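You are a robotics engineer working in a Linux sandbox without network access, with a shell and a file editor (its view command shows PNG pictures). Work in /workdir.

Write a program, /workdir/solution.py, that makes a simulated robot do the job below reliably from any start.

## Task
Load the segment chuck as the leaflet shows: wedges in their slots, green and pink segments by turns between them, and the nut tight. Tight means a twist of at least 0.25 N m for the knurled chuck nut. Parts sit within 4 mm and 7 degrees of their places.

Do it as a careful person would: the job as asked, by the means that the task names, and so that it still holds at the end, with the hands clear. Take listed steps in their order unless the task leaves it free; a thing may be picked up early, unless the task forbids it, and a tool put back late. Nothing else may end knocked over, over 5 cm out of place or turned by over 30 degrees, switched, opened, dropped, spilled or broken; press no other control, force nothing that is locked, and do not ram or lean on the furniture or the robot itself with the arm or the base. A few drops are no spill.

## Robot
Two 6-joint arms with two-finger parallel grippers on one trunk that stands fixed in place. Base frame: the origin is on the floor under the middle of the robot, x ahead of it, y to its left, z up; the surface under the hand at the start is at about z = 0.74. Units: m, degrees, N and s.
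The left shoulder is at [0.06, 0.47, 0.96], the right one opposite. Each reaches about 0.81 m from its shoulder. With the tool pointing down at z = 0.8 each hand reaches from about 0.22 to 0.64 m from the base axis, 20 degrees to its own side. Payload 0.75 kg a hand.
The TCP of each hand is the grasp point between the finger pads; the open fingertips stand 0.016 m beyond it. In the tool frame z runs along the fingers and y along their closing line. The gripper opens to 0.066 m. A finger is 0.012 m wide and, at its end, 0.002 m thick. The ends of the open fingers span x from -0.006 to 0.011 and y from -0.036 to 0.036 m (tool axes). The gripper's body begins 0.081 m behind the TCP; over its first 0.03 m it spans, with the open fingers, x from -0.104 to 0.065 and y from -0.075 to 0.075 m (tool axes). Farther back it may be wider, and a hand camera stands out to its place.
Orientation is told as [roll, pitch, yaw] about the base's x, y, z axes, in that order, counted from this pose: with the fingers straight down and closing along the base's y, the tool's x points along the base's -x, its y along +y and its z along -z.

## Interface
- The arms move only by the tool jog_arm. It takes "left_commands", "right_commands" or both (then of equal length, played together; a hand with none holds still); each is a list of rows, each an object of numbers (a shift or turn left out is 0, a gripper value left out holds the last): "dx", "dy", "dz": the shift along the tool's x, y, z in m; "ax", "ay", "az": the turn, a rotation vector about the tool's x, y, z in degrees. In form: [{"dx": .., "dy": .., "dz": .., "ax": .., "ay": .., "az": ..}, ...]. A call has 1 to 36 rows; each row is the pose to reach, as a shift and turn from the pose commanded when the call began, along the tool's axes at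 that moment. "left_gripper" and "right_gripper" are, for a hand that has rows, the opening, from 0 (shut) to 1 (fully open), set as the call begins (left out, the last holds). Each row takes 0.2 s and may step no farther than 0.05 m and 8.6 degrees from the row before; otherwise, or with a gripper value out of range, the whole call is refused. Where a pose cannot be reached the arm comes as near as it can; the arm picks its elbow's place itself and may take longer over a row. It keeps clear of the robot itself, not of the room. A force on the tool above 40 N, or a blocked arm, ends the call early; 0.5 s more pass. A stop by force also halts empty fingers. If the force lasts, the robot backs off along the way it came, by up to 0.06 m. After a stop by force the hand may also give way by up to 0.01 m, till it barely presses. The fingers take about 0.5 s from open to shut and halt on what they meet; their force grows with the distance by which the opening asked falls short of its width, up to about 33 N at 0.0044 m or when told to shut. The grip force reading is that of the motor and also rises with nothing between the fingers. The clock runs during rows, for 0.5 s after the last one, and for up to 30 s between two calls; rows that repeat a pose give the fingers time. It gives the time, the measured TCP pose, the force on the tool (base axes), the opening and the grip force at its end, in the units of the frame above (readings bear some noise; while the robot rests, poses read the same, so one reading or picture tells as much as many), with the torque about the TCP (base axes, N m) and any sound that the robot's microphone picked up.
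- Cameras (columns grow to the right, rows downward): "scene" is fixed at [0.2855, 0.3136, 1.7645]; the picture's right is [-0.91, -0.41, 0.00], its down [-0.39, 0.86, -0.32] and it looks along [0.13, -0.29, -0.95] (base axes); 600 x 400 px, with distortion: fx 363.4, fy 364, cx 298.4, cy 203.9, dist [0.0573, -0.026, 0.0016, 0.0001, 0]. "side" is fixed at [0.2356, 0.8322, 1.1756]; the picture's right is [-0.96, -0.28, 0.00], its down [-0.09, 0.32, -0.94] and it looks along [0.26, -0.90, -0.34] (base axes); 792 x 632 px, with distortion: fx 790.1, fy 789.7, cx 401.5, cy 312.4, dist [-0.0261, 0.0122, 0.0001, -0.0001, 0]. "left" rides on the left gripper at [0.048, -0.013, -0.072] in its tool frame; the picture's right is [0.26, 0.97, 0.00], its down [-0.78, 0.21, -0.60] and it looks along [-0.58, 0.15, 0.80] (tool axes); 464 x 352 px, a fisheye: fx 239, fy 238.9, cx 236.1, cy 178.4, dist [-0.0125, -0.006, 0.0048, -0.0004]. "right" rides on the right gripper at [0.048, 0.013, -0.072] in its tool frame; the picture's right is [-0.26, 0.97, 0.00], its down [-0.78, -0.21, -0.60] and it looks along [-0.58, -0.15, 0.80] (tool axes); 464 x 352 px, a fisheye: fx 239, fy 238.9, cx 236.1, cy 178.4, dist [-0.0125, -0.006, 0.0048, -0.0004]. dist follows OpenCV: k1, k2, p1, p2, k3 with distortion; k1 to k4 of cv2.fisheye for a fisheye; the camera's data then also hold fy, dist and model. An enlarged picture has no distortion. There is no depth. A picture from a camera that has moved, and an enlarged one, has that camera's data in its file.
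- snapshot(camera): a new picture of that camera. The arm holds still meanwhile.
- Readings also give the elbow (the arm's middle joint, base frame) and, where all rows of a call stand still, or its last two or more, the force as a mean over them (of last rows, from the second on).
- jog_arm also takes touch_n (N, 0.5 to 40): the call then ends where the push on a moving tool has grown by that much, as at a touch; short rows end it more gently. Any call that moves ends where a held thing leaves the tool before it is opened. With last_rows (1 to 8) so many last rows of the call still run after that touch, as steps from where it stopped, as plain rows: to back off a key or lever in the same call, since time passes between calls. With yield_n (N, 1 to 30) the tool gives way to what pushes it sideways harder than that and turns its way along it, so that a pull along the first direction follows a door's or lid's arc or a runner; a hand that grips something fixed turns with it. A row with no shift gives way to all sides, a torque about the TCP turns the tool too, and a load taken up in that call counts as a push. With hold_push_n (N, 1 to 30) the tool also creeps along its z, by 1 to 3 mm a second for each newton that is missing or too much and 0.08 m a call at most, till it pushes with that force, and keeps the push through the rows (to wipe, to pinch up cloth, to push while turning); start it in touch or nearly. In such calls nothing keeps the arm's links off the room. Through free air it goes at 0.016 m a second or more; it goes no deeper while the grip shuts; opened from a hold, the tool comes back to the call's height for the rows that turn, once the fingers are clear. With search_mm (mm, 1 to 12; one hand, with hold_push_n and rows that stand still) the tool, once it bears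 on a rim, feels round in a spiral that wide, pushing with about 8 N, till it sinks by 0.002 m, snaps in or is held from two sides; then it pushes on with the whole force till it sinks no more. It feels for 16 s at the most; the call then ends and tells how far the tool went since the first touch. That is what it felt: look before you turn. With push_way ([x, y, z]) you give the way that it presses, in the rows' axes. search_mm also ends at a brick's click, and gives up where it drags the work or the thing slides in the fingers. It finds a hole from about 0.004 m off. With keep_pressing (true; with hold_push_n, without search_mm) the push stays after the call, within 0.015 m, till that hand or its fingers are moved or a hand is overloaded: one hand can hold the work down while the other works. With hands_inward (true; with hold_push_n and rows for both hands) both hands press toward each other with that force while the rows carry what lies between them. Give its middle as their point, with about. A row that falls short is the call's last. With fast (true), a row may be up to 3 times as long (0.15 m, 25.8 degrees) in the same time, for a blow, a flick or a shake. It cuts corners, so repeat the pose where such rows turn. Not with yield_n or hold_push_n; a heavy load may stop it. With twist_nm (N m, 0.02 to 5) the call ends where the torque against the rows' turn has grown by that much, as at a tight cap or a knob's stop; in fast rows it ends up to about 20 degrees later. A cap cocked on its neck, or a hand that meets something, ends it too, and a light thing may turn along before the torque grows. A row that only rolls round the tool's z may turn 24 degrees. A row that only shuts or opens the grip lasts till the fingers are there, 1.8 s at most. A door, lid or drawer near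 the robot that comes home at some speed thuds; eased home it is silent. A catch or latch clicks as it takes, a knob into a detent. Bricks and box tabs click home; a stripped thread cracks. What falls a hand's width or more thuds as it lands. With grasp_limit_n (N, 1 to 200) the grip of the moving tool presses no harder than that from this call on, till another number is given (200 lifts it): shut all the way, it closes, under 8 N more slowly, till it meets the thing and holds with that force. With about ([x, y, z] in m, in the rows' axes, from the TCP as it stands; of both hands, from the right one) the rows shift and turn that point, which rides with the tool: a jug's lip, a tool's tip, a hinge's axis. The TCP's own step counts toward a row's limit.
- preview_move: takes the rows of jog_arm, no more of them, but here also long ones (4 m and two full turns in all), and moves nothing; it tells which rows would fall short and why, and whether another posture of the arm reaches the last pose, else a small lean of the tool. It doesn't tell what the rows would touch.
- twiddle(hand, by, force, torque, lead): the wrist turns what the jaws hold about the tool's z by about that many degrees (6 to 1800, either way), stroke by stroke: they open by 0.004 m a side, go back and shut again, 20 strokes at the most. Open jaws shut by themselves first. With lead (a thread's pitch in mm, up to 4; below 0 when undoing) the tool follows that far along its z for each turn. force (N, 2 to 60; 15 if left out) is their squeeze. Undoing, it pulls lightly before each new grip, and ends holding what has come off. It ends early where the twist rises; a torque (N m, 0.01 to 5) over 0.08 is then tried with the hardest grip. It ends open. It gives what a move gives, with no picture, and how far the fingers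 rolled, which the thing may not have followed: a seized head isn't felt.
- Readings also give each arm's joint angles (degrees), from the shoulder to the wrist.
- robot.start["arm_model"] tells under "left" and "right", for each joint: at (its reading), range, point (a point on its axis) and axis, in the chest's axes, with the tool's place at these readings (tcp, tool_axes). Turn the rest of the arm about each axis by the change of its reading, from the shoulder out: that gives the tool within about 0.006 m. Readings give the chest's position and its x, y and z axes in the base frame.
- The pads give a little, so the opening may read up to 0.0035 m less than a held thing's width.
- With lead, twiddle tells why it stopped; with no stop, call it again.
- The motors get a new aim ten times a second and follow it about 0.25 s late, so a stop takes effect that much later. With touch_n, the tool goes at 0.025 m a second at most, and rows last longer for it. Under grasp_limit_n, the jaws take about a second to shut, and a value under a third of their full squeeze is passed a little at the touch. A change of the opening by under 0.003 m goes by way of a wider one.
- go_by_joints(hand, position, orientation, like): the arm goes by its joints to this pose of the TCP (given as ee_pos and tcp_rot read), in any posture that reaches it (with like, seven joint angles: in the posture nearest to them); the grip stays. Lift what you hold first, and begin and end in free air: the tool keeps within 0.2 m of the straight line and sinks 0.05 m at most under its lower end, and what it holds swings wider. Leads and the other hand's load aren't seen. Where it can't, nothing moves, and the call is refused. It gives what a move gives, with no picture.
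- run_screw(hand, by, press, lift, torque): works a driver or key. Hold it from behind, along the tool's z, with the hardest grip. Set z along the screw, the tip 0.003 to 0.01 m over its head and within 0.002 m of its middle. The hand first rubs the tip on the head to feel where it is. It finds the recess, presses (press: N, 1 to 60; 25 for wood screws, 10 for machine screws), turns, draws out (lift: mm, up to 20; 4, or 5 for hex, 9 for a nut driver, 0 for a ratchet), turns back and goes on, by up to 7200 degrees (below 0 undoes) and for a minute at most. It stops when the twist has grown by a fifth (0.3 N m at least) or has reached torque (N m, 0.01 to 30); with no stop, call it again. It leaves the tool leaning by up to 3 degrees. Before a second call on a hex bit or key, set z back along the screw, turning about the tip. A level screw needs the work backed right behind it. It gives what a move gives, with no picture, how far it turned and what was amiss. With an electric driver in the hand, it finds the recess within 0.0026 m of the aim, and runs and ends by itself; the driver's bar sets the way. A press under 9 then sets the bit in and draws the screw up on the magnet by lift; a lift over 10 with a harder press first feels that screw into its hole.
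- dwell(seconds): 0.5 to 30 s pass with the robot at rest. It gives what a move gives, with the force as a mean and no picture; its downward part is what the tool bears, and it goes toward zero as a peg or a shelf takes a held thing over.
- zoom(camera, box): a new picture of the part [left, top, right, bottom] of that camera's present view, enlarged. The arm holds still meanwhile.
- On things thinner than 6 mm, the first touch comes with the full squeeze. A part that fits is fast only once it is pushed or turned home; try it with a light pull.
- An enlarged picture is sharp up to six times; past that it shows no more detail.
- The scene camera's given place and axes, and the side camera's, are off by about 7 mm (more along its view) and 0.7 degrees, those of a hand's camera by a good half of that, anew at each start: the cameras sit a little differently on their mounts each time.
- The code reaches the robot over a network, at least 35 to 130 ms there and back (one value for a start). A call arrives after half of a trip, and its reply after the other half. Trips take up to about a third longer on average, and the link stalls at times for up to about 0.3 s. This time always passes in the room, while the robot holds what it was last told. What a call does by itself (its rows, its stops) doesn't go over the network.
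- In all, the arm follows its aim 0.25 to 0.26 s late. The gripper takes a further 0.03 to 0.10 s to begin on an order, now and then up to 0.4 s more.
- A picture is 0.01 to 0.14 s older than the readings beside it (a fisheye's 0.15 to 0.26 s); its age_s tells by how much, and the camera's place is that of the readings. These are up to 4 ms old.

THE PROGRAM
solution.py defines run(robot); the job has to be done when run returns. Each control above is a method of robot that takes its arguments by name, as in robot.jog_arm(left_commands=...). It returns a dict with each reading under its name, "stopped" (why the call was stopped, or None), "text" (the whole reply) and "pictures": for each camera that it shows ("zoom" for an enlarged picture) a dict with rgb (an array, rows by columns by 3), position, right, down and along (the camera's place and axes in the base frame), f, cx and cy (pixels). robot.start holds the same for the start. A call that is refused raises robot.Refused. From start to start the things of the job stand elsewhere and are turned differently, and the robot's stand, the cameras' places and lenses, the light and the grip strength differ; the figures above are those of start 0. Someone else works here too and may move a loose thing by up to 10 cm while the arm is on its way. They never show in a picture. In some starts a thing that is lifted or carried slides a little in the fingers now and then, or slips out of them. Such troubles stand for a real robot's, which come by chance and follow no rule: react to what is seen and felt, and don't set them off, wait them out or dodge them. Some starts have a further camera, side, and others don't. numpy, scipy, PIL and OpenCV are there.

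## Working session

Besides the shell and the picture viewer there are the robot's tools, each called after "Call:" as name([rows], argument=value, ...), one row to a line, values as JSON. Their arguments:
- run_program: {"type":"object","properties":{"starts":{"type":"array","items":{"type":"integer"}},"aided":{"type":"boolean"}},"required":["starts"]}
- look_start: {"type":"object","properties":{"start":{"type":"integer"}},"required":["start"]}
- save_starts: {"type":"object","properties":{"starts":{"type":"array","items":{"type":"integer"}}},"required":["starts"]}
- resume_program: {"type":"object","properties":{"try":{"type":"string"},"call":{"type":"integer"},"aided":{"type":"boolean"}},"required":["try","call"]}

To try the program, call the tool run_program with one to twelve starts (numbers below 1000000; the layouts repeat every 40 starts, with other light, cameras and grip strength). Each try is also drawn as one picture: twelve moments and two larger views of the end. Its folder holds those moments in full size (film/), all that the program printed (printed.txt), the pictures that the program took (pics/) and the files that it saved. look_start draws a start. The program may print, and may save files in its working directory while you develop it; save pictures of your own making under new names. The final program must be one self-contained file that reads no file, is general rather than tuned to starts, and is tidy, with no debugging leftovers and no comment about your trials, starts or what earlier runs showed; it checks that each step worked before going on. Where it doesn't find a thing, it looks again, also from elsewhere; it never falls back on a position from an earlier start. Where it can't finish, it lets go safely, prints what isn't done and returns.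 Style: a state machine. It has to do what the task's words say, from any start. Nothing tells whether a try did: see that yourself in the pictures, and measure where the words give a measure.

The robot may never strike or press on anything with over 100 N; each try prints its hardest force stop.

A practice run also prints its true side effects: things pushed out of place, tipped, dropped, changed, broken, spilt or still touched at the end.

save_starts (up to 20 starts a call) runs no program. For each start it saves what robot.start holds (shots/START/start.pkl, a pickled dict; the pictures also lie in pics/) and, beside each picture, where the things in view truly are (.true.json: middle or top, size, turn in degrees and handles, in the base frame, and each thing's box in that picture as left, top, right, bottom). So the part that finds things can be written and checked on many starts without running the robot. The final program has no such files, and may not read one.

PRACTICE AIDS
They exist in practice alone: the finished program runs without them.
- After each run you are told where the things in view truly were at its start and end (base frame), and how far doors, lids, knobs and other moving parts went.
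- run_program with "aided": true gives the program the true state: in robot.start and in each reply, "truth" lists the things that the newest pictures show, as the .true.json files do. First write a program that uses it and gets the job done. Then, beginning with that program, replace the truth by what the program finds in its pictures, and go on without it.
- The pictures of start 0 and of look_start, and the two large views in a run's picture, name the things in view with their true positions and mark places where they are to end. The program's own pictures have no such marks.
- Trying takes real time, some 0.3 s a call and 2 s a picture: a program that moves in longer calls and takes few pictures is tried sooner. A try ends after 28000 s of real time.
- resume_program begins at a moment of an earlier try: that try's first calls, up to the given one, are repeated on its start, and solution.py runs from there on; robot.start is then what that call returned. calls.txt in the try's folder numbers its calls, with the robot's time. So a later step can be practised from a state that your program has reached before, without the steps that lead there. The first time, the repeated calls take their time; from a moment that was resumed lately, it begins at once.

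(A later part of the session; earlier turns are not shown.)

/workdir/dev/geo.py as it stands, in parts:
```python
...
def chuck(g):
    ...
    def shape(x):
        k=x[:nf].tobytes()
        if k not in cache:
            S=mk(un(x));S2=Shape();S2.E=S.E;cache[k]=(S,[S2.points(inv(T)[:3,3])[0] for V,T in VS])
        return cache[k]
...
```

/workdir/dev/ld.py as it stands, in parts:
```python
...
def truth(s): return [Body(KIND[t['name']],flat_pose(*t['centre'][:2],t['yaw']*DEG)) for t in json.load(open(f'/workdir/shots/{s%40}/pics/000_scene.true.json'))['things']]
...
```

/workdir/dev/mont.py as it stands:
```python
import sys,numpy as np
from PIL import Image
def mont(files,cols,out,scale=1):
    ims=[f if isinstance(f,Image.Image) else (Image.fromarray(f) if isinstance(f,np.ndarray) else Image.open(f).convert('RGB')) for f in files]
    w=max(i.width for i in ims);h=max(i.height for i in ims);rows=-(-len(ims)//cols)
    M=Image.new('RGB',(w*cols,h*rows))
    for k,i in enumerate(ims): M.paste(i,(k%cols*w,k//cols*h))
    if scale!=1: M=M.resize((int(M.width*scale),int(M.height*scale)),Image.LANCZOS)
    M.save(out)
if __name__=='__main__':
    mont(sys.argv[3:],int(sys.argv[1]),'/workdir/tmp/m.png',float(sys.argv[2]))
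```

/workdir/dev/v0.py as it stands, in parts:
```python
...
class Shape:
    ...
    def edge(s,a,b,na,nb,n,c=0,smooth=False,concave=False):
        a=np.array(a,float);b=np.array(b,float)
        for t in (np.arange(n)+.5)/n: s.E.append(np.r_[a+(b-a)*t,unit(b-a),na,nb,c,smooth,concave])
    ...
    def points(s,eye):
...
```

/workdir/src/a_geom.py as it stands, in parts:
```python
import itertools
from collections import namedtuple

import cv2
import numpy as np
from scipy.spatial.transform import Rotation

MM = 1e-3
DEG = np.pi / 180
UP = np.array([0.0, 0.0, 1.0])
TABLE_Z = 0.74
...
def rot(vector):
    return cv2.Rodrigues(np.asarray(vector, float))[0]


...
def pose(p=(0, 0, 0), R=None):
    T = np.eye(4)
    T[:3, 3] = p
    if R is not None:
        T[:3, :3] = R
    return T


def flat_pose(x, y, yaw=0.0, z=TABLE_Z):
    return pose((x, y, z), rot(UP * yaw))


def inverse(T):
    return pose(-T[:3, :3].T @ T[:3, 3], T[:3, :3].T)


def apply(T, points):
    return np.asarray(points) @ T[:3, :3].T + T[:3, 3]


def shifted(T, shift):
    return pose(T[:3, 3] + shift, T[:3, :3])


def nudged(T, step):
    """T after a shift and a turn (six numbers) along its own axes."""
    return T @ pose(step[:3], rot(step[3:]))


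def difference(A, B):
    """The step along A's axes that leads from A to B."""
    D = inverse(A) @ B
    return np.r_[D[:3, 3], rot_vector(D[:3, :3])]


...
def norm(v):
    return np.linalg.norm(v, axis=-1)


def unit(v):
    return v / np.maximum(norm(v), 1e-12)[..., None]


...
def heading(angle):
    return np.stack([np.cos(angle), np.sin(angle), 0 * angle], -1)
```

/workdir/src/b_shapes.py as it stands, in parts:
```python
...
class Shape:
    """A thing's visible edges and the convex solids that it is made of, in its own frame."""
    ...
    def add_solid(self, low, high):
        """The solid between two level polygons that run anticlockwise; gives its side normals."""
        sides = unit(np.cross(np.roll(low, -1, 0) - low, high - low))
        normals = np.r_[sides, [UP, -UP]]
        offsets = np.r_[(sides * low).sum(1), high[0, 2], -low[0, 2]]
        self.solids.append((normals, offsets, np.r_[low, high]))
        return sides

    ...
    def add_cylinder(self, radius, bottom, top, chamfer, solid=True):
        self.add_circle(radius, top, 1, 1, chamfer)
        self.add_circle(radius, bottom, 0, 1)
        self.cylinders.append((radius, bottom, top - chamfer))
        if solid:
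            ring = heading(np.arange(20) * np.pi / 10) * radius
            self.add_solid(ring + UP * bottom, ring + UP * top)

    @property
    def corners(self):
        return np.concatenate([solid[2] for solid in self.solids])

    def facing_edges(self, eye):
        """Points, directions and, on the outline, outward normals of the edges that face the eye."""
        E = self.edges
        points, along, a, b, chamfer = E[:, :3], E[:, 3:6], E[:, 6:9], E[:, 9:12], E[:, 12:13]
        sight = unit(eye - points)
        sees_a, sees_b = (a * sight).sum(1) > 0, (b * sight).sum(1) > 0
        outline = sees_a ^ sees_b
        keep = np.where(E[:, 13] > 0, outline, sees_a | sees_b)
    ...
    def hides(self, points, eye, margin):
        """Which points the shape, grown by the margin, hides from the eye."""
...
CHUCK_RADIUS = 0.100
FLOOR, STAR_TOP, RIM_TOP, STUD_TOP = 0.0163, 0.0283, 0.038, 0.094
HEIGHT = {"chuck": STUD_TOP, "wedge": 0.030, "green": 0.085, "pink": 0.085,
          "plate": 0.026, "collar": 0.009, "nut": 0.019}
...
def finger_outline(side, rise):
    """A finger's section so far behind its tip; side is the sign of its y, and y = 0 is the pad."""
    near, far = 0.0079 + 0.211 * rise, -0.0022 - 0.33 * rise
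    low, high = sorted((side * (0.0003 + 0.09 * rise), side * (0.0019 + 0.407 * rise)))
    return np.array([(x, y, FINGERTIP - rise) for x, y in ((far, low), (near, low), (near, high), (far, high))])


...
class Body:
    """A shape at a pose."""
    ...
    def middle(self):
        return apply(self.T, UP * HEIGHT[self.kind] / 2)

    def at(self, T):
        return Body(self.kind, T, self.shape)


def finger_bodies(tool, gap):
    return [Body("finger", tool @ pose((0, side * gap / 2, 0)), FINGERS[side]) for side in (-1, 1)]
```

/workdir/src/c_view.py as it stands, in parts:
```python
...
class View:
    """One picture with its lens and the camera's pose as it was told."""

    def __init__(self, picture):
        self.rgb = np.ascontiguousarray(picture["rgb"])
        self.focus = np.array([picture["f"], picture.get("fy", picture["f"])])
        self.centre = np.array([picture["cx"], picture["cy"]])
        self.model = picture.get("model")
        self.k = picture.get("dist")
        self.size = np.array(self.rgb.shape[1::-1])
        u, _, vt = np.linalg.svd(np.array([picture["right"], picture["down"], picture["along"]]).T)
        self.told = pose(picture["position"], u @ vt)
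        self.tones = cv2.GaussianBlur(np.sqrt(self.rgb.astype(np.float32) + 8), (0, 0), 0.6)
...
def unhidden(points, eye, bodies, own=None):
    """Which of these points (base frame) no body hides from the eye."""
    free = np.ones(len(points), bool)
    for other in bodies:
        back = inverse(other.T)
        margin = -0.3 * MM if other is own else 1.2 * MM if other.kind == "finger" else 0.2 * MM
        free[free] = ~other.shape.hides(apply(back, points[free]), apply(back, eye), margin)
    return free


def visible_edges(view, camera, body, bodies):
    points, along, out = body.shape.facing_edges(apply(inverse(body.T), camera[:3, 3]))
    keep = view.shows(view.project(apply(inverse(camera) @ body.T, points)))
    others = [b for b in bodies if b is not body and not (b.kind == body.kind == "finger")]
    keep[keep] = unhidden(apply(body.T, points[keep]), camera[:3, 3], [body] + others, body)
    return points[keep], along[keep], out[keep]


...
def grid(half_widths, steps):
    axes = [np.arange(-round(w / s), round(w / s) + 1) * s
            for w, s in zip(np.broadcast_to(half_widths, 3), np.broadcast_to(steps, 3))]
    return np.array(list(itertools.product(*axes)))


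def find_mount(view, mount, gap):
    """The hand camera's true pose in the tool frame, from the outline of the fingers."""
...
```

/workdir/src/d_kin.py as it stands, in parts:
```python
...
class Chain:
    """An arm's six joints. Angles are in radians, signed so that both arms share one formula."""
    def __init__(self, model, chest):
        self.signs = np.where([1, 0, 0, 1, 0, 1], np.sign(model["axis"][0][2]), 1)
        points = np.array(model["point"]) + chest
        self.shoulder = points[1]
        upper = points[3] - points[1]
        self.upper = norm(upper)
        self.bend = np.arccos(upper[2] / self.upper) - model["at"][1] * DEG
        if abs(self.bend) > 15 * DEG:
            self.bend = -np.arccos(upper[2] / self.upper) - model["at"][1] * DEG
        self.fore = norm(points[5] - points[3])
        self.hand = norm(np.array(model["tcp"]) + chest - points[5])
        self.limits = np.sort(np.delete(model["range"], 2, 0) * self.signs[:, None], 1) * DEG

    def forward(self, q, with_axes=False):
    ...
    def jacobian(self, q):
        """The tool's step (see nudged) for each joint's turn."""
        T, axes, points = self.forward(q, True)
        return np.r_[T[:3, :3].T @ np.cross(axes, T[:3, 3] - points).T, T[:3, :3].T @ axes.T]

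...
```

View /workdir/tmp/m.png

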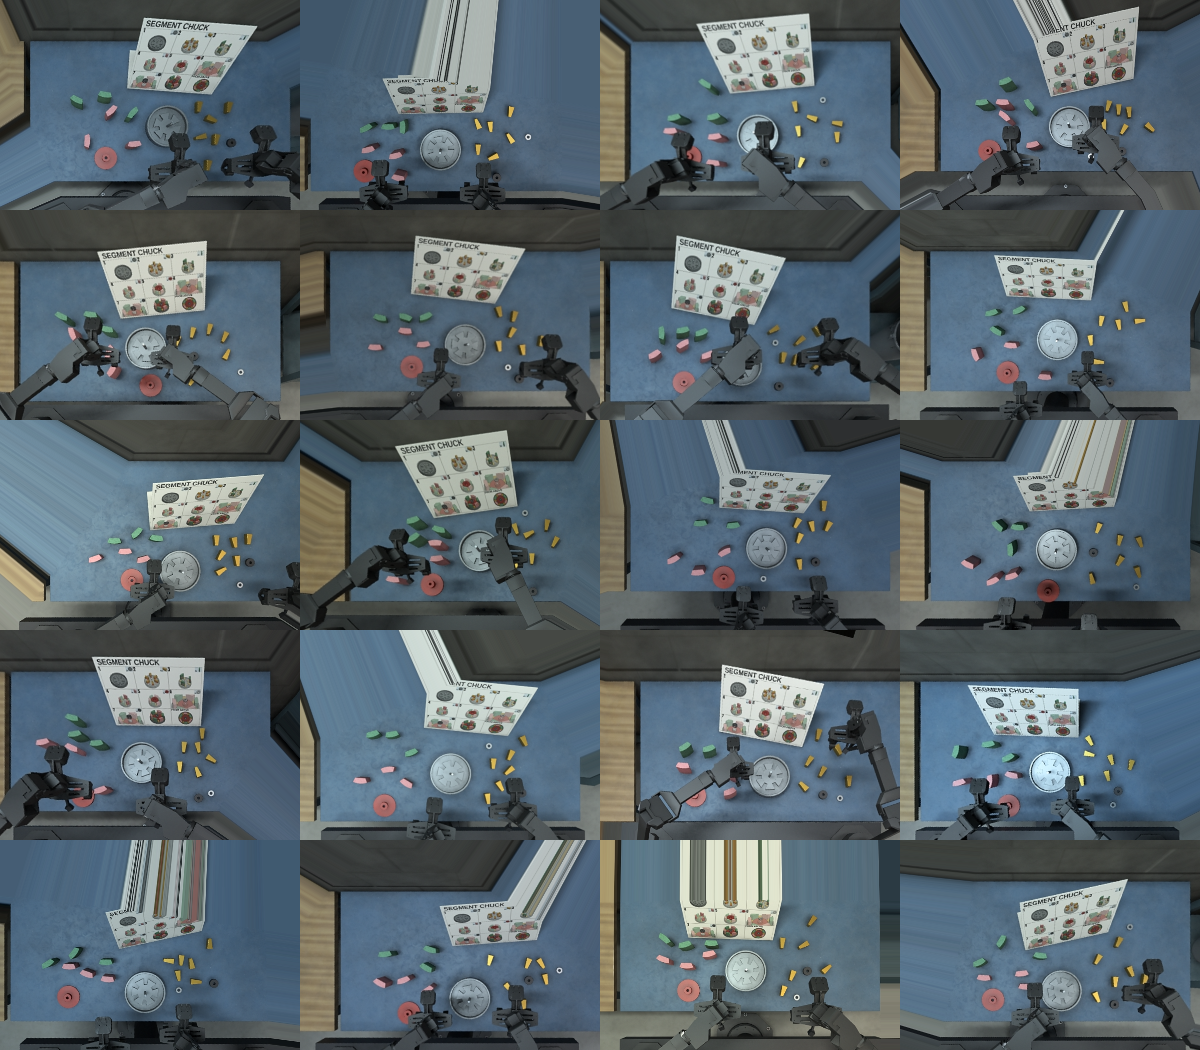

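```bash
cd /workdir
python3 - <<'E'
import re
s=open('src/d_kin.py').read()
old=s[s.index('        self.bend = np.arccos'):s.index('        self.fore = norm')]
new='''        forward = np.cross(model["axis"][1], UP)
        self.bend = np.arctan2(upper @ forward, upper[2]) - model["at"][1] * DEG
'''
open('src/d_kin.py','w').write(s.replace(old,new))
s=open('src/c_view.py').read()
s=s.replace('''    """One picture with its lens and the camera's pose as it was told."""

    def __init__(self, picture):
''','''    """One picture, its lens, the camera's pose as told, and the bodies that ride with the camera."""

    def __init__(self, picture, riders=()):
        self.riders = list(riders)
''')
s=s.replace('''    keep[keep] = unhidden(apply(body.T, points[keep]), camera[:3, 3], [body] + others, body)
''','''    others += [b.at(camera @ b.T) for b in view.riders]
    keep[keep] = unhidden(apply(body.T, points[keep]), camera[:3, 3], [body] + others, body)
''')
s=s.replace('''    for other in bodies:
        back = inverse(other.T)
        margin = -0.3 * MM if other is own else 1.2 * MM if other.kind == "finger" else 0.2 * MM
        free[free] = ~other.shape.hides(apply(back, points[free]), apply(back, eye), margin)
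''','''    sight = unit(points - eye)
    for other in bodies:
        test = free & (norm(np.cross(sight, other.middle - eye)) < other.shape.radius + 2 * MM)
        if test.any():
            back = inverse(other.T)
            margin = -0.3 * MM if other is own else 1.2 * MM if other.kind == "finger" else 0.2 * MM
            free[test] = ~other.shape.hides(apply(back, points[test]), apply(back, eye), margin)
''')
open('src/c_view.py','w').write(s)
s=open('src/b_shapes.py').read()
s=s.replace('''    @property
    def corners(self):
        return np.concatenate([solid[2] for solid in self.solids])
''','''    @cached_property
    def corners(self):
        rim = [self.edges[:120:2, :3]] if self.basin else []
        return np.concatenate([solid[2] for solid in self.solids] + rim)

    @cached_property
    def middle(self):
        return (self.corners.min(0) + self.corners.max(0)) / 2

    @cached_property
    def radius(self):
        return norm(self.corners - self.middle).max()
''')
s=s.replace('''        rim = [self.edges[:120:2, :3]] if self.basin else []
''','''        ring = heading(np.arange(36) * 10 * DEG) * CHUCK_RADIUS
        rim = [ring, ring + UP * RIM_TOP] if self.basin else []
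''')
s=s.replace("return apply(self.T, UP * HEIGHT[self.kind] / 2)","return apply(self.T, self.shape.middle)")
s=s.replace('''    def at(self, T):
        return Body(self.kind, T, self.shape)
''','''    def at(self, T):
        return Body(self.kind, T, self.shape)

    def distance(self, points):
        return self.shape.distance(apply(inverse(self.T), points))
''')
open('src/b_shapes.py','w').write(s)
s=open('src/a_geom.py').read()
s=s.replace("from collections import namedtuple\n","from collections import namedtuple\nfrom functools import cached_property, lru_cache\n")
s=s.replace('''def inverse(T):
    return pose(-T[:3, :3].T @ T[:3, 3], T[:3, :3].T)
''','''def inverse(T):
    return np.linalg.inv(T)
''')
s=s.replace('''    return pose(T[:3, 3] + shift, T[:3, :3])
''','''    T = T.copy()
    T[..., :3, 3] += shift
    return T
''')
open('src/a_geom.py','w').write(s)
E
cat > src/e_arm.py <<'E'
# ---------------------------------------------------------------- arms

class Trouble(Exception):
    """A step did not go as it should."""


OPEN = 0.066
PLAY = np.array([0.36, 0.74, 0.47, 0.14, 0.19, 0.28]) * DEG   # half the lead that friction takes up
SAG = np.array([0.0, -0.55, 0.3, 0.0, -0.4, 0.0]) * DEG        # the lead in the middle of that band
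STEADY_ERRORS = np.r_[np.full(6, 2.2 * DEG), 8 * MM, 8 * MM, 2 * MM]
POSTURE_ERRORS = np.r_[np.full(3, 1.6 * MM), np.full(3, 0.5 * DEG)]
EASE_IN, EASE_OUT = (0.2, 0.5, 0.8), (0.06, 0.12, 0.25, 0.45, 0.7)
ROW_KEYS = ("dx", "dy", "dz", "ax", "ay", "az")


def eased(length):
    """Shares of a way, one a row, that would take so many rows at full speed."""
    for count in itertools.count(1):
        speeds = np.minimum(np.r_[EASE_IN, np.ones(count)][:count], np.r_[EASE_OUT, np.ones(count)][count - 1::-1])
        if speeds.sum() >= length:
            return np.cumsum(speeds) / speeds.sum()


class Arm:
    """One arm: it learns from its camera how far its readings are off, and leads each joint by its friction."""

    def __init__(self, robot, side):
        self.robot, self.side = robot, side
        self.chain = Chain(robot.start["arm_model"][side], robot.start["chest position"])
        self.errors = np.zeros(15)       # joint offsets, shift of the base, step of the tool in this posture
        self.doubt = np.diag(np.r_[STEADY_ERRORS, POSTURE_ERRORS] ** 2)
        self.load = None                 # the held body, in the tool frame
        self.q = None
        self.read(robot.start)
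        self.forget_command()
        view = View(robot.start["pictures"][side])
        self.mount = find_mount(view, inverse(self.chain.forward(self.q)) @ view.told, self.gap).camera

    def read(self, reply):
        R = Rotation.from_euler("xyz", reply[self.side + "_tcp_rot"], degrees=True).as_matrix() * (-1, 1, -1)
        q = self.chain.solve(pose(reply[self.side + "_ee_pos"], R))[0]
        if self.q is not None:
            keep = np.r_[np.ones(9), np.full(6, np.exp(-norm(q - self.q) / (50 * DEG)))]
            self.errors *= keep
            self.doubt *= np.outer(keep, keep)
            self.doubt[9:, 9:] += np.diag(POSTURE_ERRORS ** 2) * (1 - keep[-1] ** 2)
        self.q, self.gap = q, reply[self.side + "_finger_gap"]

    def forget_command(self):
        self.way = np.zeros(6)
        self.command = self.q + SAG

    def true_pose(self, q):
        return shifted(nudged(self.chain.forward(q + self.errors[:6]), self.errors[9:]), self.errors[6:9])

    @property
    def tool(self):
        return self.true_pose(self.q)

    @property
    def camera(self):
        return self.tool @ self.mount

    def solve(self, tools):
        """Joint readings at which the tool truly has these poses, and the stretch that is left."""
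        q, slack = self.chain.solve(shifted(tools, -self.errors[6:9]) @ inverse(nudged(pose(), self.errors[9:])))
        return q - self.errors[:6], slack

    def strain(self, tools):
        """How near these poses are to the end of the arm's reach: small is easy, infinite is beyond it."""
        q, slack = self.solve(tools)
        room = np.minimum(q - self.chain.limits[:, 0], self.chain.limits[:, 1] - q) / DEG
        room = np.min([room[..., 1] - 1, room[..., 5] - 5, q[..., 4] / DEG - 12, slack / MM - 3,
                       room[..., [0, 2, 3, 4]].min(-1) - 3], 0)
        return np.where(room > 0, 6 * np.exp(-abs(room) / 4), np.inf)

    # -- what the camera teaches

    def camera_slopes(self):
        R, p = self.mount[:3, :3], self.mount[:3, 3]
        to_camera = np.block([[R.T, R.T @ np.cross(np.eye(3), p).T], [np.zeros((3, 3)), R.T]])
        return to_camera @ np.c_[self.chain.jacobian(self.q + self.errors[:6]),
                                 np.r_[self.tool[:3, :3].T, np.zeros((3, 3))], np.eye(6)]

    def camera_spread(self):
        slopes = self.camera_slopes()
        return np.linalg.cholesky(slopes @ self.doubt @ slopes.T)

    def learn(self, fit):
        slopes = self.camera_slopes()
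        before = slopes @ self.doubt @ slopes.T
        gain = self.doubt @ slopes.T @ np.linalg.inv(before)
        self.doubt -= gain @ (before - fit.covariance) @ gain.T
        self.doubt[9:, 9:] += np.diag((0.4 * POSTURE_ERRORS) ** 2)
        for _ in range(2):
            self.errors += gain @ difference(self.camera, fit.camera)

    def picture(self):
        return View(self.robot.snapshot(camera=self.side)["pictures"][self.side],
                    finger_bodies(inverse(self.mount), self.gap))

    # -- moving

    def send(self, commands, **options):
        """Runs the motors through these joint angles."""
        while len(commands):
            start = self.chain.forward(self.command)
            steps = [np.zeros(6)]
            while len(commands) and len(steps) <= 30 and norm(steps[-1][3:]) < 140 * DEG:
                jump = difference(start, self.chain.forward(commands[0])) - steps[-1]
                share = 1 / max(1, np.ceil(norm(jump[:3]) / 0.047), np.ceil(norm(jump[3:]) / (8.2 * DEG)))
                self.command = self.command + (commands[0] - self.command) * share
                steps.append(difference(start, self.chain.forward(self.command)))
                commands = commands[1:] if share == 1 else commands
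            rows = [dict(zip(ROW_KEYS, map(float, np.r_[step[:3], step[3:] / DEG]))) for step in steps[1:]]
            reply = self.robot.jog_arm(**{self.side + "_commands": rows}, **options)
            self.read(reply)
            if reply["stopped"]:
                self.forget_command()
                raise Trouble(f"the {self.side} arm stopped: {reply['stopped']}")

    def follow(self, path, hold=0):
        """Moves the joints through these readings, each led by its friction in the way that it turns."""
        commands, command, last = [], self.command, self.q
        for q in path:
            turns = abs(q - last) > 0.02 * DEG
            self.way = np.where(turns, np.sign(q - last), self.way)
            last = np.where(turns, q, last)
            command = np.where(turns, q + SAG + PLAY * self.way, command)
            commands.append(np.clip(command, *self.chain.limits.T))
        self.send(commands + commands[-1:] * hold)

    def hang_free(self):
        """Notes that nothing but friction and weight holds the joints back where they now are."""
        self.command = self.q + SAG + PLAY * self.way

    def relax(self):
        """Takes the push off the tool without moving it."""
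        self.way = np.zeros(6)
        self.send([blend for blend in np.linspace(self.command, self.q + SAG, 3)[1:]])

    def within_reach(self, T):
        """The pose, drawn toward the shoulder as far as it is too distant."""
        inward = unit((self.chain.shoulder - T[:3, 3]) * (1, 1, 0))
        for _ in range(4):
            T = shifted(T, inward * max(0, 3 * MM - self.solve(T)[1]))
        return T

    def line(self, start, goal, stride=0.03):
        """Joint readings along a straight line, easing in and out."""
        a, b = (self.solve(self.within_reach(T))[0] for T in (start, goal))
        samples = [self.true_pose(q) for q in np.linspace(a, b, 7)]
        turn = sum(norm(difference(A, B)[3:]) for A, B in zip(samples, samples[1:]))
        way = goal[:3, 3] - start[:3, 3]
        poses = [pose(start[:3, 3] + way * share, self.true_pose(a + (b - a) * share)[:3, :3])
                 for share in eased(max(norm(way) / stride, turn / (5.5 * DEG)))]
        return [self.solve(self.within_reach(T))[0] for T in poses]

    def move(self, goal, stride=0.03, hold=0):
        self.follow(self.line(self.tool, goal, stride), hold)
        self.hang_free()

    def settle(self, goal, tolerance, point=(0, 0, 0)):
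        """Corrects until the tool's point is this near its goal, and counts heights by half."""
        for _ in range(5):
            miss = (apply(goal, point) - apply(self.tool, point)) * (1, 1, 0.5)
            if norm(miss) < tolerance and norm(difference(self.tool, goal)[3:]) < tolerance / 0.06:
                break
            self.move(goal, 0.02, hold=1)

    def grip(self, gap):
        self.send([self.command] * 2, **{self.side + "_gripper": float(np.clip(gap / OPEN, 0, 1))})


E
sed -i 's/self.send(\[blend for blend in np.linspace(self.command, self.q + SAG, 3)\[1:\]\])/self.send(np.linspace(self.command, self.q + SAG, 3)[1:])/' src/e_arm.py
cd dev && cat > t.py <<'E'
from ld import *
b=[]
for s in range(40):
    d=pickle.load(open(f'/workdir/shots/{s}/start.pkl','rb'))
    for a in('left','right'): b.append(Chain(d['arm_model'][a],d['chest position']).bend/DEG)
print(np.round(b,1))
L=pickle.load(open('/workdir/runs/006_start6/log.pkl','rb'))
for e in L[1:]:
    if e['kind']=='jog' and e['arm']=='right' and e['tag']=='': print(e['r']['right_finger_gap'],e['r']['right_grip_force'],e['r']['t'])
print(eased(.05),eased(.3),eased(5))
E
python3 t.py
```

```text
[11.2 11.2 11.2 11.2 11.2 11.2 11.2 11.2 11.2 11.2 11.2 11.2 11.2 11.2 11.2 11.2 11.2 11.2 11.2 11.2 11.2 11.2 11.2 11.2 11.2 11.2 11.2 11.2 11.2 11.2 11.2 11.2 11.2 11.2 11.2 11.2 11.2 11.2 11.2
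 11.2 11.2 11.2 11.2 11.2 11.2 11.2 11.2 11.2 11.2 11.2 11.2 11.2 11.2 11.2 11.2 11.2 11.2 11.2 11.2 11.2 11.2 11.2 11.2 11.2 11.2 11.2 11.2 11.2 11.2 11.2 11.2 11.2 11.2 11.2 11.2 11.2 11.2 11.2
 11.2 11.2]
0.066 0.1 6.0
0.066 0.0 7.4
0.0401 0.0 9.2
0.0201 0.0 10.9
0.0 24.5 12.6
0.066 0.1 14.0
0.066 0.1 106.4
[1.] [0.53 0.84 1.  ] [0.04 0.14 0.3  0.49 0.69 0.83 0.92 0.96 0.99 1.  ]
```

```bash
cd /workdir && cat > src/f_bench.py <<'E'
# ---------------------------------------------------------------- the bench and the hand on it

ORDER = ["wedge"] * 6 + ["green"] * 3 + ["pink"] * 3 + ["plate", "collar", "nut"]
ROUND = ("plate", "collar", "nut")
WEDGE_TOP = FLOOR + HEIGHT["wedge"]
HUB_TOP = WEDGE_TOP + HEIGHT["plate"]
COLLAR_TOP = HUB_TOP + HEIGHT["collar"]


def round_place(radius, angle):
    return pose(heading(angle) * radius + UP * FLOOR, rot(UP * angle))


# Each place's pose in the chuck's frame, and the height at which a part from above first meets something.
PLACES = {("slot", k): (round_place(0.0645, k * 60 * DEG), RIM_TOP) for k in range(6)}
PLACES.update({("pocket", k): (round_place(0.0778, (k + 0.5) * 60 * DEG), WEDGE_TOP) for k in range(6)})
PLACES.update({(kind, 0): (pose(UP * z), STUD_TOP) for kind, z in zip(ROUND, (WEDGE_TOP, HUB_TOP, COLLAR_TOP))})


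def leaflet_body(middle, yaw):
    """The leaflet on its stand, from the middle of its front edge."""
    shape = Shape(1.0)
    low = np.array([(0, -0.215, 0), (0.25, -0.215, 0), (0.25, 0.215, 0), (0, 0.215, 0)])
    shape.add_solid(low, low + np.outer((1, 0, 0, 1), (0.14, 0, 0)) + UP * 0.265)
    return Body("leaflet", flat_pose(*middle[:2], yaw), shape)


class Bench:
    """What is known of the table and of the things on it."""

    def __init__(self):
        self.chuck = None
        self.leaflet = None
        self.edge = None      # x of the table's near edge
        self.loose = []
        self.seated = {}

    def bodies(self, without=None):
        return [b for b in [self.chuck, *self.seated.values(), *self.loose] if b is not without]

    def obstacles(self, without=None):
        return self.bodies(without) + [self.leaflet]

    def place_pose(self, place):
        return self.chuck.T @ PLACES[place][0]

    def next_kind(self):
        missing = list(ORDER)
        for body in self.seated.values():
            missing.remove(body.kind)
        return missing[0] if missing else None

    def free_places(self, kind):
        if kind in ROUND:
            return [(kind, 0)]
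        if kind == "wedge":
            return [("slot", k) for k in range(6) if ("slot", k) not in self.seated]
        taken = [(k, body.kind) for (name, k), body in self.seated.items() if name == "pocket"]
        return [("pocket", k) for k in range(6) if ("pocket", k) not in self.seated
                and all(((k - other) % 2 == 0) == (kind == colour) for other, colour in taken)]

    def room(self, points, without=None):
        """Each point's distance from the nearest thing or edge of the table."""
        return np.min([b.distance(points) for b in self.obstacles(without)] + [points[:, 0] - self.edge], 0)


def box_points(x, y, z):
    """Points on the lower face and the sides of a box in the tool frame."""
    axes = [np.linspace(a, b, int((b - a) / 0.013) + 2) for a, b in (x, y, z)]
    points = np.array(list(itertools.product(*axes)))
    return points[np.isin(points[:, 0], x) | np.isin(points[:, 1], y) | (points[:, 2] == z[1])]


HAND_BODY = np.concatenate([box_points((-0.025, 0.025), (-0.079, 0.079), (-0.100, -0.075)),
                            box_points((-0.040, 0.024), (-0.033, 0.033), (-0.190, -0.110)),
                            box_points((-0.115, -0.045), (-0.028, 0.028), (-0.120, -0.098)),
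                            box_points((0.040, 0.071), (-0.030, 0.030), (-0.090, -0.066))])


def finger_points(side):
    outlines = [finger_outline(side, rise * MM) for rise in (0, 3, 6, 10, 15, 21, 28, 36, 44, 52, 60)]
    middles = [(outline + np.roll(outline, 1, 0)) / 2 for outline in outlines]
    root = box_points((-0.030, 0.031), (0.004, 0.036), (-0.070, -0.044)) * (1, side, 1)
    return np.concatenate(outlines + middles + [root])


FINGER_POINTS = {side: finger_points(side) for side in (-1, 1)}


def hand_points(gap):
    return np.concatenate([FINGER_POINTS[side] + (0, side * gap / 2, 0) for side in (-1, 1)] + [HAND_BODY])


def clearance(tools, points, obstacles, enough=0.04):
    """For each tool pose, how far these points of the tool stay from the obstacles, and from the table."""
    placed = np.einsum("nij,pj->npi", tools[:, :3, :3], points) + tools[:, None, :3, 3]
    gaps = np.full(placed.shape[:2], enough)
    for body in obstacles:
        near = norm(placed - body.middle) < body.shape.radius + enough
        near &= placed[..., 2] < apply(body.T, body.shape.corners)[:, 2].max() + enough
        if near.any():
            gaps[near] = np.minimum(gaps[near], body.distance(placed[near]))
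    return gaps.min(1), placed[..., 2].min(1) - TABLE_Z


E
cat > src/h_plan.py <<'E'
# ---------------------------------------------------------------- planning

X, Y = np.eye(3)[:2]
PAD = np.array([0.003, 0.0, 0.013])     # the point of the tool that goes to a grip's contact point
SEGMENT_GRIPS = [(X, 0.026, [(0, 0, 66, 0), (0, 0, 56, 0.6), (0, 9, 66, 1), (0, -9, 66, 1), (0, 0, 42, 2)]),
                 (Y, 0.064, [(6, 0, 66, 9), (2, 0, 45, 9)])]
AROUND = [heading(np.array(angle * DEG)) for angle in range(0, 180, 15)]

# For each kind: closing axis, width along it, and contact points (mm) with what each costs.
GRIPS = {
    "wedge": [(Y, 0.022, [(3, 0, 18.5, 0), (3, 0, 22, 0.4), (-6, 0, 21, 1.5), (12, 0, 21, 1.5), (3, 0, 12, 0.3)]),
              (X, 0.051, [(0, 0, 14, 2), (0, 0, 20, 2.2)])],
    "green": SEGMENT_GRIPS,
    "pink": SEGMENT_GRIPS,
    "plate": [(axis, 0.038, [(0, 0, 14, 0), (0, 0, 17, 0.3)]) for axis in AROUND],
    "collar": [(axis, 0.030, [(0, 0, 4.8, 0), (0, 0, 6.3, 0.5), (0, 0, 7.5, 1)]) for axis in AROUND],
    "nut": [(axis, 0.0424, [(0, 0, 10.5, 0)]) for axis in AROUND],
    "chuck": [(axis, 0.012, [(0, 0, 48, 0), (0, 0, 60, 1)]) for axis in AROUND],
}
SKEWS = [(yaw, tilt) for yaw in (-24, -12, 0, 12, 24) for tilt in (-20, -10, 0, 10, 20) if yaw or tilt]
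MOST_LEAN = 56 * DEG
RELAY_COST = 9.0

Grasps = namedtuple("Grasps", "tools widths costs contacts")
Pick = namedtuple("Pick", "cost arm part tool width place")


@lru_cache(None)
def all_grasps(kind):
    """Tool poses in the part's frame."""
    found = []
    for axis, width, contacts in GRIPS[kind]:
        for (*contact, cost), angle, flip in itertools.product(contacts, np.arange(0, 360, 8) * DEG, (1, -1)):
            z = rot(axis * angle) @ -UP
            R = np.c_[np.cross(axis * flip, z), axis * flip, z]
            found.append((pose(np.array(contact) * MM - R @ PAD, R), width, cost, np.array(contact) * MM))
    return Grasps(*map(np.array, zip(*found)))


def subset(grasps, keep):
    return Grasps(*(column[keep] for column in grasps))


def grasps_from_above(kind, T):
    """The grasps of a part at this pose that come from above and close about level."""
    grasps = all_grasps(kind)
    heights = T[2, :3] @ grasps.tools[:, :3, :3]
    return subset(grasps, (heights[:, 2] < -np.cos(MOST_LEAN)) & (abs(heights[:, 1]) < 0.6))


def skewed(grasps, T):
    """Grasps a little askew to the part's faces; they reach farther but only serve to fetch it nearer."""
    grasps = subset(grasps, (grasps.costs < 0.5) & (grasps.widths < 0.03))
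    found = []
    for (tool, width, cost, contact), (yaw, tilt) in itertools.product(zip(*grasps), SKEWS):
        R = rot(T[2, :3] * yaw * DEG) @ rot(np.cross(T[2, :3], tool[:3, 1]) * tilt * DEG)
        found.append((pose(contact - R @ contact, R) @ tool, width + 0.012, 4 + (abs(yaw) + abs(tilt)) / 4, contact))
    return [Grasps(*map(np.array, zip(*found)))] if found else []


def effort(arm, tools):
    """The cost of these tool poses for the arm, obstacles aside."""
    lean = np.arccos(np.clip(-tools[..., 2, 2], -1, 1))
    return arm.strain(tools) + np.where(lean < MOST_LEAN + 8 * DEG, (lean / (28 * DEG)) ** 2, np.inf)


def opening(width):
    return np.minimum(width + 0.018, OPEN)


def with_crowding(costs, tools, gaps, obstacles, own=None):
    """The costs, raised where the hand would come close to something."""
    costs = costs.copy()
    gaps = np.broadcast_to(gaps, costs.shape)
    for gap in np.unique(gaps):
        test = np.isfinite(costs) & (gaps == gap)
        if test.any():
            points = hand_points(gap)
            free, height = clearance(tools[test], points, obstacles, 0.02)
            fits = (free > 1.5 * MM) & (height > 1.2 * MM)
            if own is not None:
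                fits &= clearance(tools[test], points, [own], 0.002)[0] > 0.5 * MM
            costs[test] += np.where(fits, 3 * np.exp(-abs(free) / (4 * MM)), np.inf)
    return costs


def taking_costs(bench, arm, part, grasps):
    tools = part.T @ grasps.tools
    return with_crowding(grasps.costs + effort(arm, tools), tools, opening(grasps.widths),
                         bench.obstacles(part), part)


def place_poses(bench, place):
    """The poses that a part may have at the place."""
    T = bench.place_pose(place)
    turns = np.arange(0, 360, 15) * DEG if place[0] in ROUND else [0]
    return np.array([T @ pose(R=rot(UP * turn)) for turn in turns])


def seating_costs(bench, arm, place, holds, widths):
    """For each hold (tool pose in the part's frame), the least cost of seating, and the part's pose for it."""
    poses = place_poses(bench, place)
    tools = poses[:, None] @ holds
    rise = PLACES[place][1] - PLACES[place][0][2, 3] + 0.008
    costs = effort(arm, tools) + arm.strain(shifted(tools, UP * rise)) / 2
    if place[0] == "nut":
        costs += abs(tools[..., 2, 2] + 1) * 20
    best = costs.argmin(0), np.arange(len(holds))
    obstacles = [] if place[0] in ROUND else bench.obstacles()
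    return with_crowding(costs[best], tools[best], widths + 0.008, obstacles), poses[best[0]]


def staging_poses(bench, kind, without=None):
    """Upright poses on free stretches of the table, and a cost for being cramped."""
    spots = grid((0.21, 0.42, 0), 0.03) + (0.45, 0, TABLE_Z + 0.01)
    room = bench.room(spots, without) - norm(SHAPES[kind].corners[:, :2]).max()
    yaws = [0] if kind in ROUND else np.arange(0, 360, 20) * DEG
    found = [(flat_pose(x, y, yaw), 3 * np.exp(-free / 0.025))
             for (x, y, _), free in zip(spots, room) if free > 0.022 for yaw in yaws]
    return map(np.array, zip(*found))


def staging_values(bench, arms, kind, without=None):
    """Staging poses, and for each what it would cost to bring a part from there into the chuck."""
    poses, cramp = staging_poses(bench, kind, without)
    grasps = grasps_from_above(kind, pose())
    values = 40 + 100 * norm(poses[:, :2, 3] - bench.chuck.T[:2, 3])
    for arm in arms:
        onward = grasps.costs + np.min([seating_costs(bench, arm, place, grasps.tools, grasps.widths)[0]
                                        for place in bench.free_places(kind)], 0)
        best = [i for i in np.argsort(onward)[:60] if np.isfinite(onward[i])]
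        if best:
            values = np.minimum(values, (effort(arm, poses[:, None] @ grasps.tools[best]) + onward[best]).min(1))
    return poses, values + cramp


def best_staging(bench, arm, poses, values, hold, width, without=None):
    """The cost of the best staging pose for a part in this hold, and that pose."""
    costs = values + effort(arm, poses @ hold)
    near = np.argsort(costs)[:25]
    costs = with_crowding(costs[near], poses[near] @ hold, width + 0.012, bench.obstacles(without))
    return costs.min(), poses[near[costs.argmin()]]


def direct_picks(bench, arms, parts, places):
    """The cheapest pick for each pair of a part and a place."""
    picks = {}
    upright = grasps_from_above(parts[0].kind, pose())
    for arm in arms:
        seating = [seating_costs(bench, arm, place, upright.tools, upright.widths)[0] for place in places]
        useful = np.isfinite(seating).any(0)
        if not useful.any():
            continue
        grasps = subset(upright, useful)
        for i, part in enumerate(parts):
            level = abs(grasps.tools[:, :3, 1] @ part.T[2, :3]) < 0.3
            taking = np.where(level, taking_costs(bench, arm, part, grasps), np.inf)
            for j, place in enumerate(places):
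                costs = taking + seating[j][useful]
                best = costs.argmin()
                if costs[best] < (picks[i, j].cost if (i, j) in picks else np.inf):
                    picks[i, j] = Pick(costs[best], arm, part, grasps.tools[best], grasps.widths[best], place)
    return picks


def relay_pick(bench, arms, part):
    """The cheapest pick that brings the part to a better spot on the table."""
    poses, values = staging_values(bench, arms, part.kind, part)
    square = grasps_from_above(part.kind, part.T)
    found = []
    for grasps in [square] + skewed(square, part.T):
        grasps = subset(grasps, grasps.tools[:, 2, 2] < -np.cos(MOST_LEAN + 8 * DEG))
        for arm in arms:
            taking = taking_costs(bench, arm, part, grasps)
            for i in np.argsort(taking)[:24]:
                if np.isfinite(taking[i]):
                    onward = best_staging(bench, arm, poses, values, grasps.tools[i], grasps.widths[i], part)[0]
                    found.append(Pick(taking[i] + onward + RELAY_COST, arm, part, grasps.tools[i],
                                      grasps.widths[i], None))
        if any(pick.cost < 30 for pick in found):
            break
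    return min(found, key=lambda pick: pick.cost, default=None)


def plan_pick(bench, arms, kind):
    """The next pick: parts are matched to places so that few need to be set down on the way."""
    parts = [part for part in bench.loose if part.kind == kind]
    places = bench.free_places(kind)
    picks = direct_picks(bench, arms, parts, places)
    costs = np.full((len(parts), len(places)), 2 * RELAY_COST)
    for pair, pick in picks.items():
        costs[pair] = min(pick.cost, costs[pair])
    choices = [slice(0, 6, 2), slice(1, 6, 2)] if kind == "green" and len(places) == 6 else [slice(None)]
    matches = [list(zip(rows, np.arange(len(places))[choice][columns]))
               for choice in choices for rows, columns in [linear_sum_assignment(costs[:, choice])]]
    pair = min(min(matches, key=lambda match: sum(costs[p] for p in match)), key=lambda p: costs[p])
    options = [picks.get(pair)]
    if costs[pair] >= 1.5 * RELAY_COST:
        options += list(picks.values()) + [relay_pick(bench, arms, part) for part in parts]
    return min((pick for pick in options if pick and np.isfinite(pick.cost)), key=lambda p: p.cost, default=None)


def plan_drag(bench, arms):
    """Where to slide the empty chuck so that both arms reach into it, or None if it stands well."""
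    here = bench.chuck.T[:3, 3]
    spots = here + grid((0.32, 0.24, 0), 0.01)
    spots = spots[spots[:, 0] > bench.edge + CHUCK_RADIUS]
    far = np.array([norm((spots - arm.chain.shoulder)[:, :2]) for arm in arms])
    costs = (np.maximum(far - 0.53, 0) ** 2).sum(0) / 0.05 ** 2 + 3 * norm(spots - here)
    rooms = np.array([bench.room(here + (spots - here) * share + UP * 0.005, bench.chuck)
                      for share in np.linspace(0.1, 1, 10)]) - CHUCK_RADIUS
    costs += np.where(rooms[:-1].min(0) > 0.012, 0, np.inf)
    costs += 2 * np.exp(-np.min([part.distance(spots + UP * 0.005) - CHUCK_RADIUS for part in bench.loose], 0) / 0.012)
    best = spots[costs.argmin()]
    return best if np.isfinite(costs.min()) and norm(best - here) > 0.025 else None


E
sed -i 's/^from scipy.spatial.transform import Rotation/from scipy.optimize import linear_sum_assignment\nfrom scipy.spatial.transform import Rotation/' src/a_geom.py
cd dev && cat > simplan.py <<'E'
from ld import *
import time
class FakeRobot:
    def __init__(s,n): s.start=pickle.load(open(f'/workdir/shots/{n}/start.pkl','rb'))
rng=np.random.default_rng(0)
lo,hi=map(int,sys.argv[1:3])
for s in range(lo,hi):
    t0=time.time();r=FakeRobot(s);arms=[Arm(r,a) for a in('left','right')]
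    for a in arms: a.errors[:6]=rng.uniform(-3.5,3.5,6)*DEG
    B=truth(s);b=Bench();b.chuck=B[0];b.loose=B[1:];b.edge=.23;b.leaflet=leaflet_body(B[0].T[:3,3]+(.19,0,0),0)
    b.leaflet=leaflet_body((.8,0),0)
    p=plan_drag(b,arms);p0=b.chuck.T[:2,3].copy()
    if p is not None: b.chuck=b.chuck.at(pose(p,b.chuck.T[:3,:3]))
    out=[]
    while (k:=b.next_kind()) and len(out)<30:
        pk=plan_pick(b,arms,k)
        if pk is None: out.append('STUCK '+k);break
        b.loose.remove(pk.part);lean=np.arccos(np.clip(-pk.tool[2,2],-1,1))/DEG
        if pk.place: b.seated[pk.place]=Body(k,b.place_pose(pk.place));out.append(f'{k[0]}{pk.arm.side[0].upper()}{lean:.0f}')
        else:
            c,T=best_staging(b,pk.arm,*staging_values(b,arms,k),pk.tool,pk.width);b.loose.append(Body(k,T));out.append(f'[{k[0]}{pk.arm.side[0].upper()}{lean:.0f} w{pk.width*1e3:.0f} c{pk.cost:.0f}]')
    print(s,p0,b.chuck.T[:2,3],np.array([norm(b.chuck.T[:2,3]-a.chain.shoulder[:2]) for a in arms]),' '.join(out),f'{time.time()-t0:.0f}s',flush=True)
E
export OMP_NUM_THREADS=1 OPENBLAS_NUM_THREADS=1; (python3 simplan.py 0 20 > ../tmp/a.txt 2>&1 &  python3 simplan.py 20 40 > ../tmp/b.txt 2>&1; wait); cat ../tmp/a.txt ../tmp/b.txt
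```

```text
0 [ 0.51 -0.07] [ 0.42 -0.05] [0.64 0.55] wR0 wR0 wR0 wR8 wR8 wR16 gL16 gL8 [gL16 w64 c20] gR8 pL8 pL32 pR32 pL16 cR0 nR0 7s
1 [0.41 0.05] [0.34 0.01] [0.54 0.56] wR0 wR0 wR0 wR8 wR16 wR16 gL8 gL8 gL0 pL0 pL0 pL16 pL8 cR0 nR0 9s
2 [ 0.47 -0.05] [ 0.34 -0.06] [0.6 0.5] wR0 wR0 wR0 wR0 wR0 wR16 gL8 gL8 [gL32 w64 c24] gR16 pL0 pL16 pR24 pL8 cR8 nR0 9s
3 [ 0.51 -0.1 ] [ 0.44 -0.08] [0.67 0.55] wR0 wR0 wR0 wR0 wR16 wR8 gL8 gL48 [gL24 w64 c21] gR8 pL16 pL24 pR24 pL24 cR0 nR0 7s
4 [0.45 0.02] [0.45 0.02] [0.6  0.63] wR0 wR8 wR32 wR40 [wR0 w22 c12] wL16 [wR0 w22 c13] wL24 gL0 gL16 gL32 pL0 pL8 [pL0 w26 c11] pR16 pL8 cR16 nR16 9s
5 [ 0.48 -0.07] [ 0.35 -0.01] [0.56 0.54] wR0 wR0 wR0 wR0 wR8 wR16 gL0 gL16 gL32 pL0 pL8 pL40 pL0 cR0 nR0 7s
6 [0.37 0.06] [0.35 0.  ] [0.55 0.56] wR0 wR0 wR0 wR0 wR16 [wR16 w51 c14] wR16 gL0 gL0 gL8 pL0 pL0 pL16 pL8 cR0 nR0 10s
7 [ 0.51 -0.04] [ 0.46 -0.01] [0.62 0.61] wR0 wR0 wR24 wR24 [wR0 w22 c12] wL8 [wR16 w22 c16] wL32 gL0 gL16 [gL32 w26 c15] gR24 pR0 pL0 pL16 pL16 cR8 nR8 8s
8 [ 0.4  -0.14] [ 0.34 -0.08] [0.62 0.48] wR0 wR0 wR0 wR0 wR0 wR0 gL0 gL24 gR32 pL0 pL16 pR24 pL16 cR0 nR0 8s
9 [ 0.49 -0.15] [ 0.34 -0.16] [0.69 0.41] wR0 wR0 wR0 wR0 wR0 wR0 gL32 gR40 gL16 pR16 pL24 pL40 pR16 cR16 nR8 6s
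10 [ 0.52 -0.07] [ 0.49 -0.01] [0.64 0.62] wR8 wR0 wR32 wR40 [wR8 w22 c12] wL8 [wR24 w22 c21] wL40 gL32 gL40 [gL48 w64 c33] gR40 pL8 pL16 [pL0 w26 c10] pR8 pL24 cR16 nR16 10s
11 [ 0.51 -0.03] [ 0.46 -0.02] [0.64 0.6 ] wR0 wR0 wR8 wR24 wR32 wR32 gL0 gL24 [gL24 w64 c20] gR0 pL0 pL16 [pL16 w26 c12] pR16 pR8 cR8 nR8 7s
12 [0.48 0.04] [ 0.33 -0.  ] [0.55 0.54] wR0 wR0 wR0 wR0 wR8 wR16 gL0 gL16 gL16 pL0 pL0 pL40 pL0 cR0 nR0 9s
13 [0.43 0.  ] [0.33 0.  ] [0.54 0.55] wR0 wR0 wR0 wR0 wR8 wR8 gL0 gL0 gL16 pL0 pL0 pL32 pL8 cR0 nR0 8s
14 [ 0.41 -0.09] [ 0.35 -0.07] [0.61 0.49] wR0 wR0 wR0 wR0 wR0 wR8 gL0 gL8 gR32 pL0 pR16 pL24 pL16 cR8 nR0 7s
15 [ 0.44 -0.  ] [ 0.33 -0.01] [0.55 0.53] wR0 wR0 wR0 wR0 wR8 wR8 gL0 gL8 gL8 pL0 pL0 pL16 pL0 cR0 nR0 8s
16 [0.4  0.03] [0.34 0.01] [0.54 0.55] wR0 wR8 wR8 wR8 wR16 wR16 gL0 gL0 gL16 pL0 pL0 pL24 pL0 cR0 nR0 9s
17 [ 0.37 -0.1 ] [ 0.35 -0.03] [0.58 0.53] wR0 wR0 wR0 wR0 wR8 wR8 gL8 gL24 gL24 pL0 pL0 pL24 pL8 cR0 nR0 8s
18 [0.49 0.03] [0.33 0.01] [0.54 0.55] wR0 wR0 wR0 wR32 [wR16 w51 c13] wR0 [wR37 w34 c30] wR16 gL8 gL0 gL24 pL0 pL0 pL16 pL0 cR0 nR0 12s
19 [ 0.4  -0.05] [ 0.34 -0.06] [0.6 0.5] wR0 wR0 wR0 wR0 wR0 wR8 gL16 gL32 gL40 pL0 pL8 pR32 pL8 cR24 nR0 8s
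20 [ 0.4 -0.1] [ 0.34 -0.04] [0.58 0.52] wR0 wR0 wR0 wR0 wR0 wR8 gL0 gL8 gL32 pL0 pL8 pR24 pL8 cR0 nR0 8s
21 [ 0.44 -0.09] [ 0.34 -0.06] [0.6 0.5] wR0 wR0 wR0 wR0 wR8 wR8 gL8 gL16 [gL48 w26 c23] gR8 pL0 pL16 [pL0 w26 c12] pR24 pL8 cR0 nR0 10s
22 [ 0.46 -0.01] [ 0.34 -0.01] [0.55 0.54] wR0 wR0 wR0 wR0 wR16 [wR24 w51 c15] wR8 gL8 gL8 gL16 pL0 pL0 pL16 pL0 cR0 nR0 9s
23 [ 0.55 -0.06] [ 0.34 -0.01] [0.56 0.53] wR0 wR0 wR0 wR8 wR8 wR24 gL0 gL32 [gL32 w64 c22] gL8 pL0 pL0 pL16 pL0 cR40 nR0 8s
24 [ 0.44 -0.05] [ 0.34 -0.03] [0.57 0.52] wR0 wR0 wR0 wR0 wR8 wR8 gL0 gL8 gL16 pL0 pL0 pL24 pL0 cR0 nR0 8s
25 [ 0.42 -0.1 ] [ 0.34 -0.07] [0.61 0.48] wR0 wR0 wR0 wR0 wR0 wR0 gL8 gL24 [gL32 w64 c23] gR16 pL0 pR16 pL16 pL16 cR0 nR0 9s
26 [ 0.55 -0.09] [ 0.5 -0.1] [0.72 0.58] wR0 wR0 wR0 wR16 wR16 wR16 gL32 [gL0 w26 c10] gR8 [gL8 w64 c22] gL32 pL24 [pL8 w26 c10] pR0 [pL31 w38 c34] pR24 pL40 cR8 nR0 9s
27 [ 0.44 -0.04] [ 0.34 -0.02] [0.57 0.53] wR0 wR0 wR0 wR0 wR8 wR8 gL0 gL8 gL16 pL0 pL0 pR32 pL0 cR24 nR0 8s
28 [ 0.44 -0.01] [ 0.33 -0.  ] [0.55 0.54] wR0 wR0 wR0 wR0 wR8 wR8 gL0 gL8 gL8 pL0 pL0 pL16 pL0 cR0 nR0 9s
29 [ 0.49 -0.07] [ 0.41 -0.01] [0.59 0.58] wR0 wR0 wR0 wR16 wR16 [wR24 w51 c15] wL0 gL16 gL24 gL8 pL0 pL0 pL24 pL8 cR8 nR0 9s
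30 [0.53 0.03] [ 0.48 -0.03] [0.65 0.6 ] wR0 wR0 wR32 wR32 [wR8 w22 c11] wL8 [wR16 w22 c20] wL40 gL0 gL32 [gL16 w26 c16] gR24 pL8 pL24 [pL0 w26 c10] pR8 pL24 cR16 nR8 9s
31 [ 0.46 -0.  ] [ 0.34 -0.  ] [0.55 0.54] wR0 wR0 wR0 wR8 wR16 wR32 gL8 gL16 gL8 pL0 pL0 pL16 pL0 cR0 nR0 9s
32 [ 0.42 -0.04] [ 0.34 -0.  ] [0.55 0.54] wR0 wR0 wR0 wR8 wR8 wR16 gL0 gL0 gL24 pL0 pL0 pL32 pL0 cR0 nR0 8s
33 [0.47 0.01] [0.44 0.01] [0.59 0.61] wR0 wR0 wR8 wR32 wR32 wR32 gL0 gL16 gL24 pL0 pL8 [pL0 w26 c11] pR16 pL8 cL8 nR8 8s
34 [ 0.52 -0.15] [ 0.33 -0.14] [0.67 0.43] wR0 wR0 wR0 wR0 wR8 wR16 gL40 gL24 [gL44 w38 c26] gR8 pR16 pL16 pL32 pL24 cR0 nR0 8s
35 [ 0.37 -0.13] [ 0.35 -0.03] [0.57 0.53] wR0 wR0 wR0 wR0 wR8 wR8 gL0 gL8 gR24 pL0 pL8 pL16 pL8 cR0 nR0 9s
36 [0.56 0.04] [0.48 0.  ] [0.63 0.63] wR0 wR8 wR32 wR40 wR24 [wR32 w51 c17] wL8 gL0 gL16 [gL16 w64 c21] gR24 pL0 pL24 [pL0 w26 c10] pR0 pL16 cL16 nR16 7s
37 [ 0.46 -0.07] [ 0.33 -0.02] [0.56 0.52] wR0 wR0 wR0 wR0 wR8 wR8 gL8 gL16 gL8 pL0 pL0 pL24 pL0 cR16 nR0 9s
38 [ 0.47 -0.05] [ 0.42 -0.06] [0.64 0.55] wR0 wR0 wR0 wR0 wR16 wR16 gL0 gL32 gL48 pL8 pL16 [pL0 w26 c10] pR8 pL24 cR8 nR0 8s
39 [ 0.58 -0.01] [ 0.55 -0.02] [0.7  0.67] wR8 wR16 wR40 [wR8 w22 c13] wL16 [wR8 w22 c68] [wR8 w22 c66] [wR8 w22 c66] [wR8 w22 c66] [wR8 w22 c66] [wR8 w22 c66] [wR8 w22 c66] [wR8 w22 c66] [wR8 w22 c66] [wR8 w22 c66] [wR8 w22 c66] [wR8 w22 c66] [wR8 w22 c66] [wR8 w22 c66] [wR8 w22 c66] [wR8 w22 c66] [wR8 w22 c66] [wR8 w22 c66] [wR8 w22 c66] [wR8 w22 c66] [wR8 w22 c66] [wR8 w22 c66] [wR8 w22 c66] [wR8 w22 c66] [wR8 w22 c66] 54s
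```

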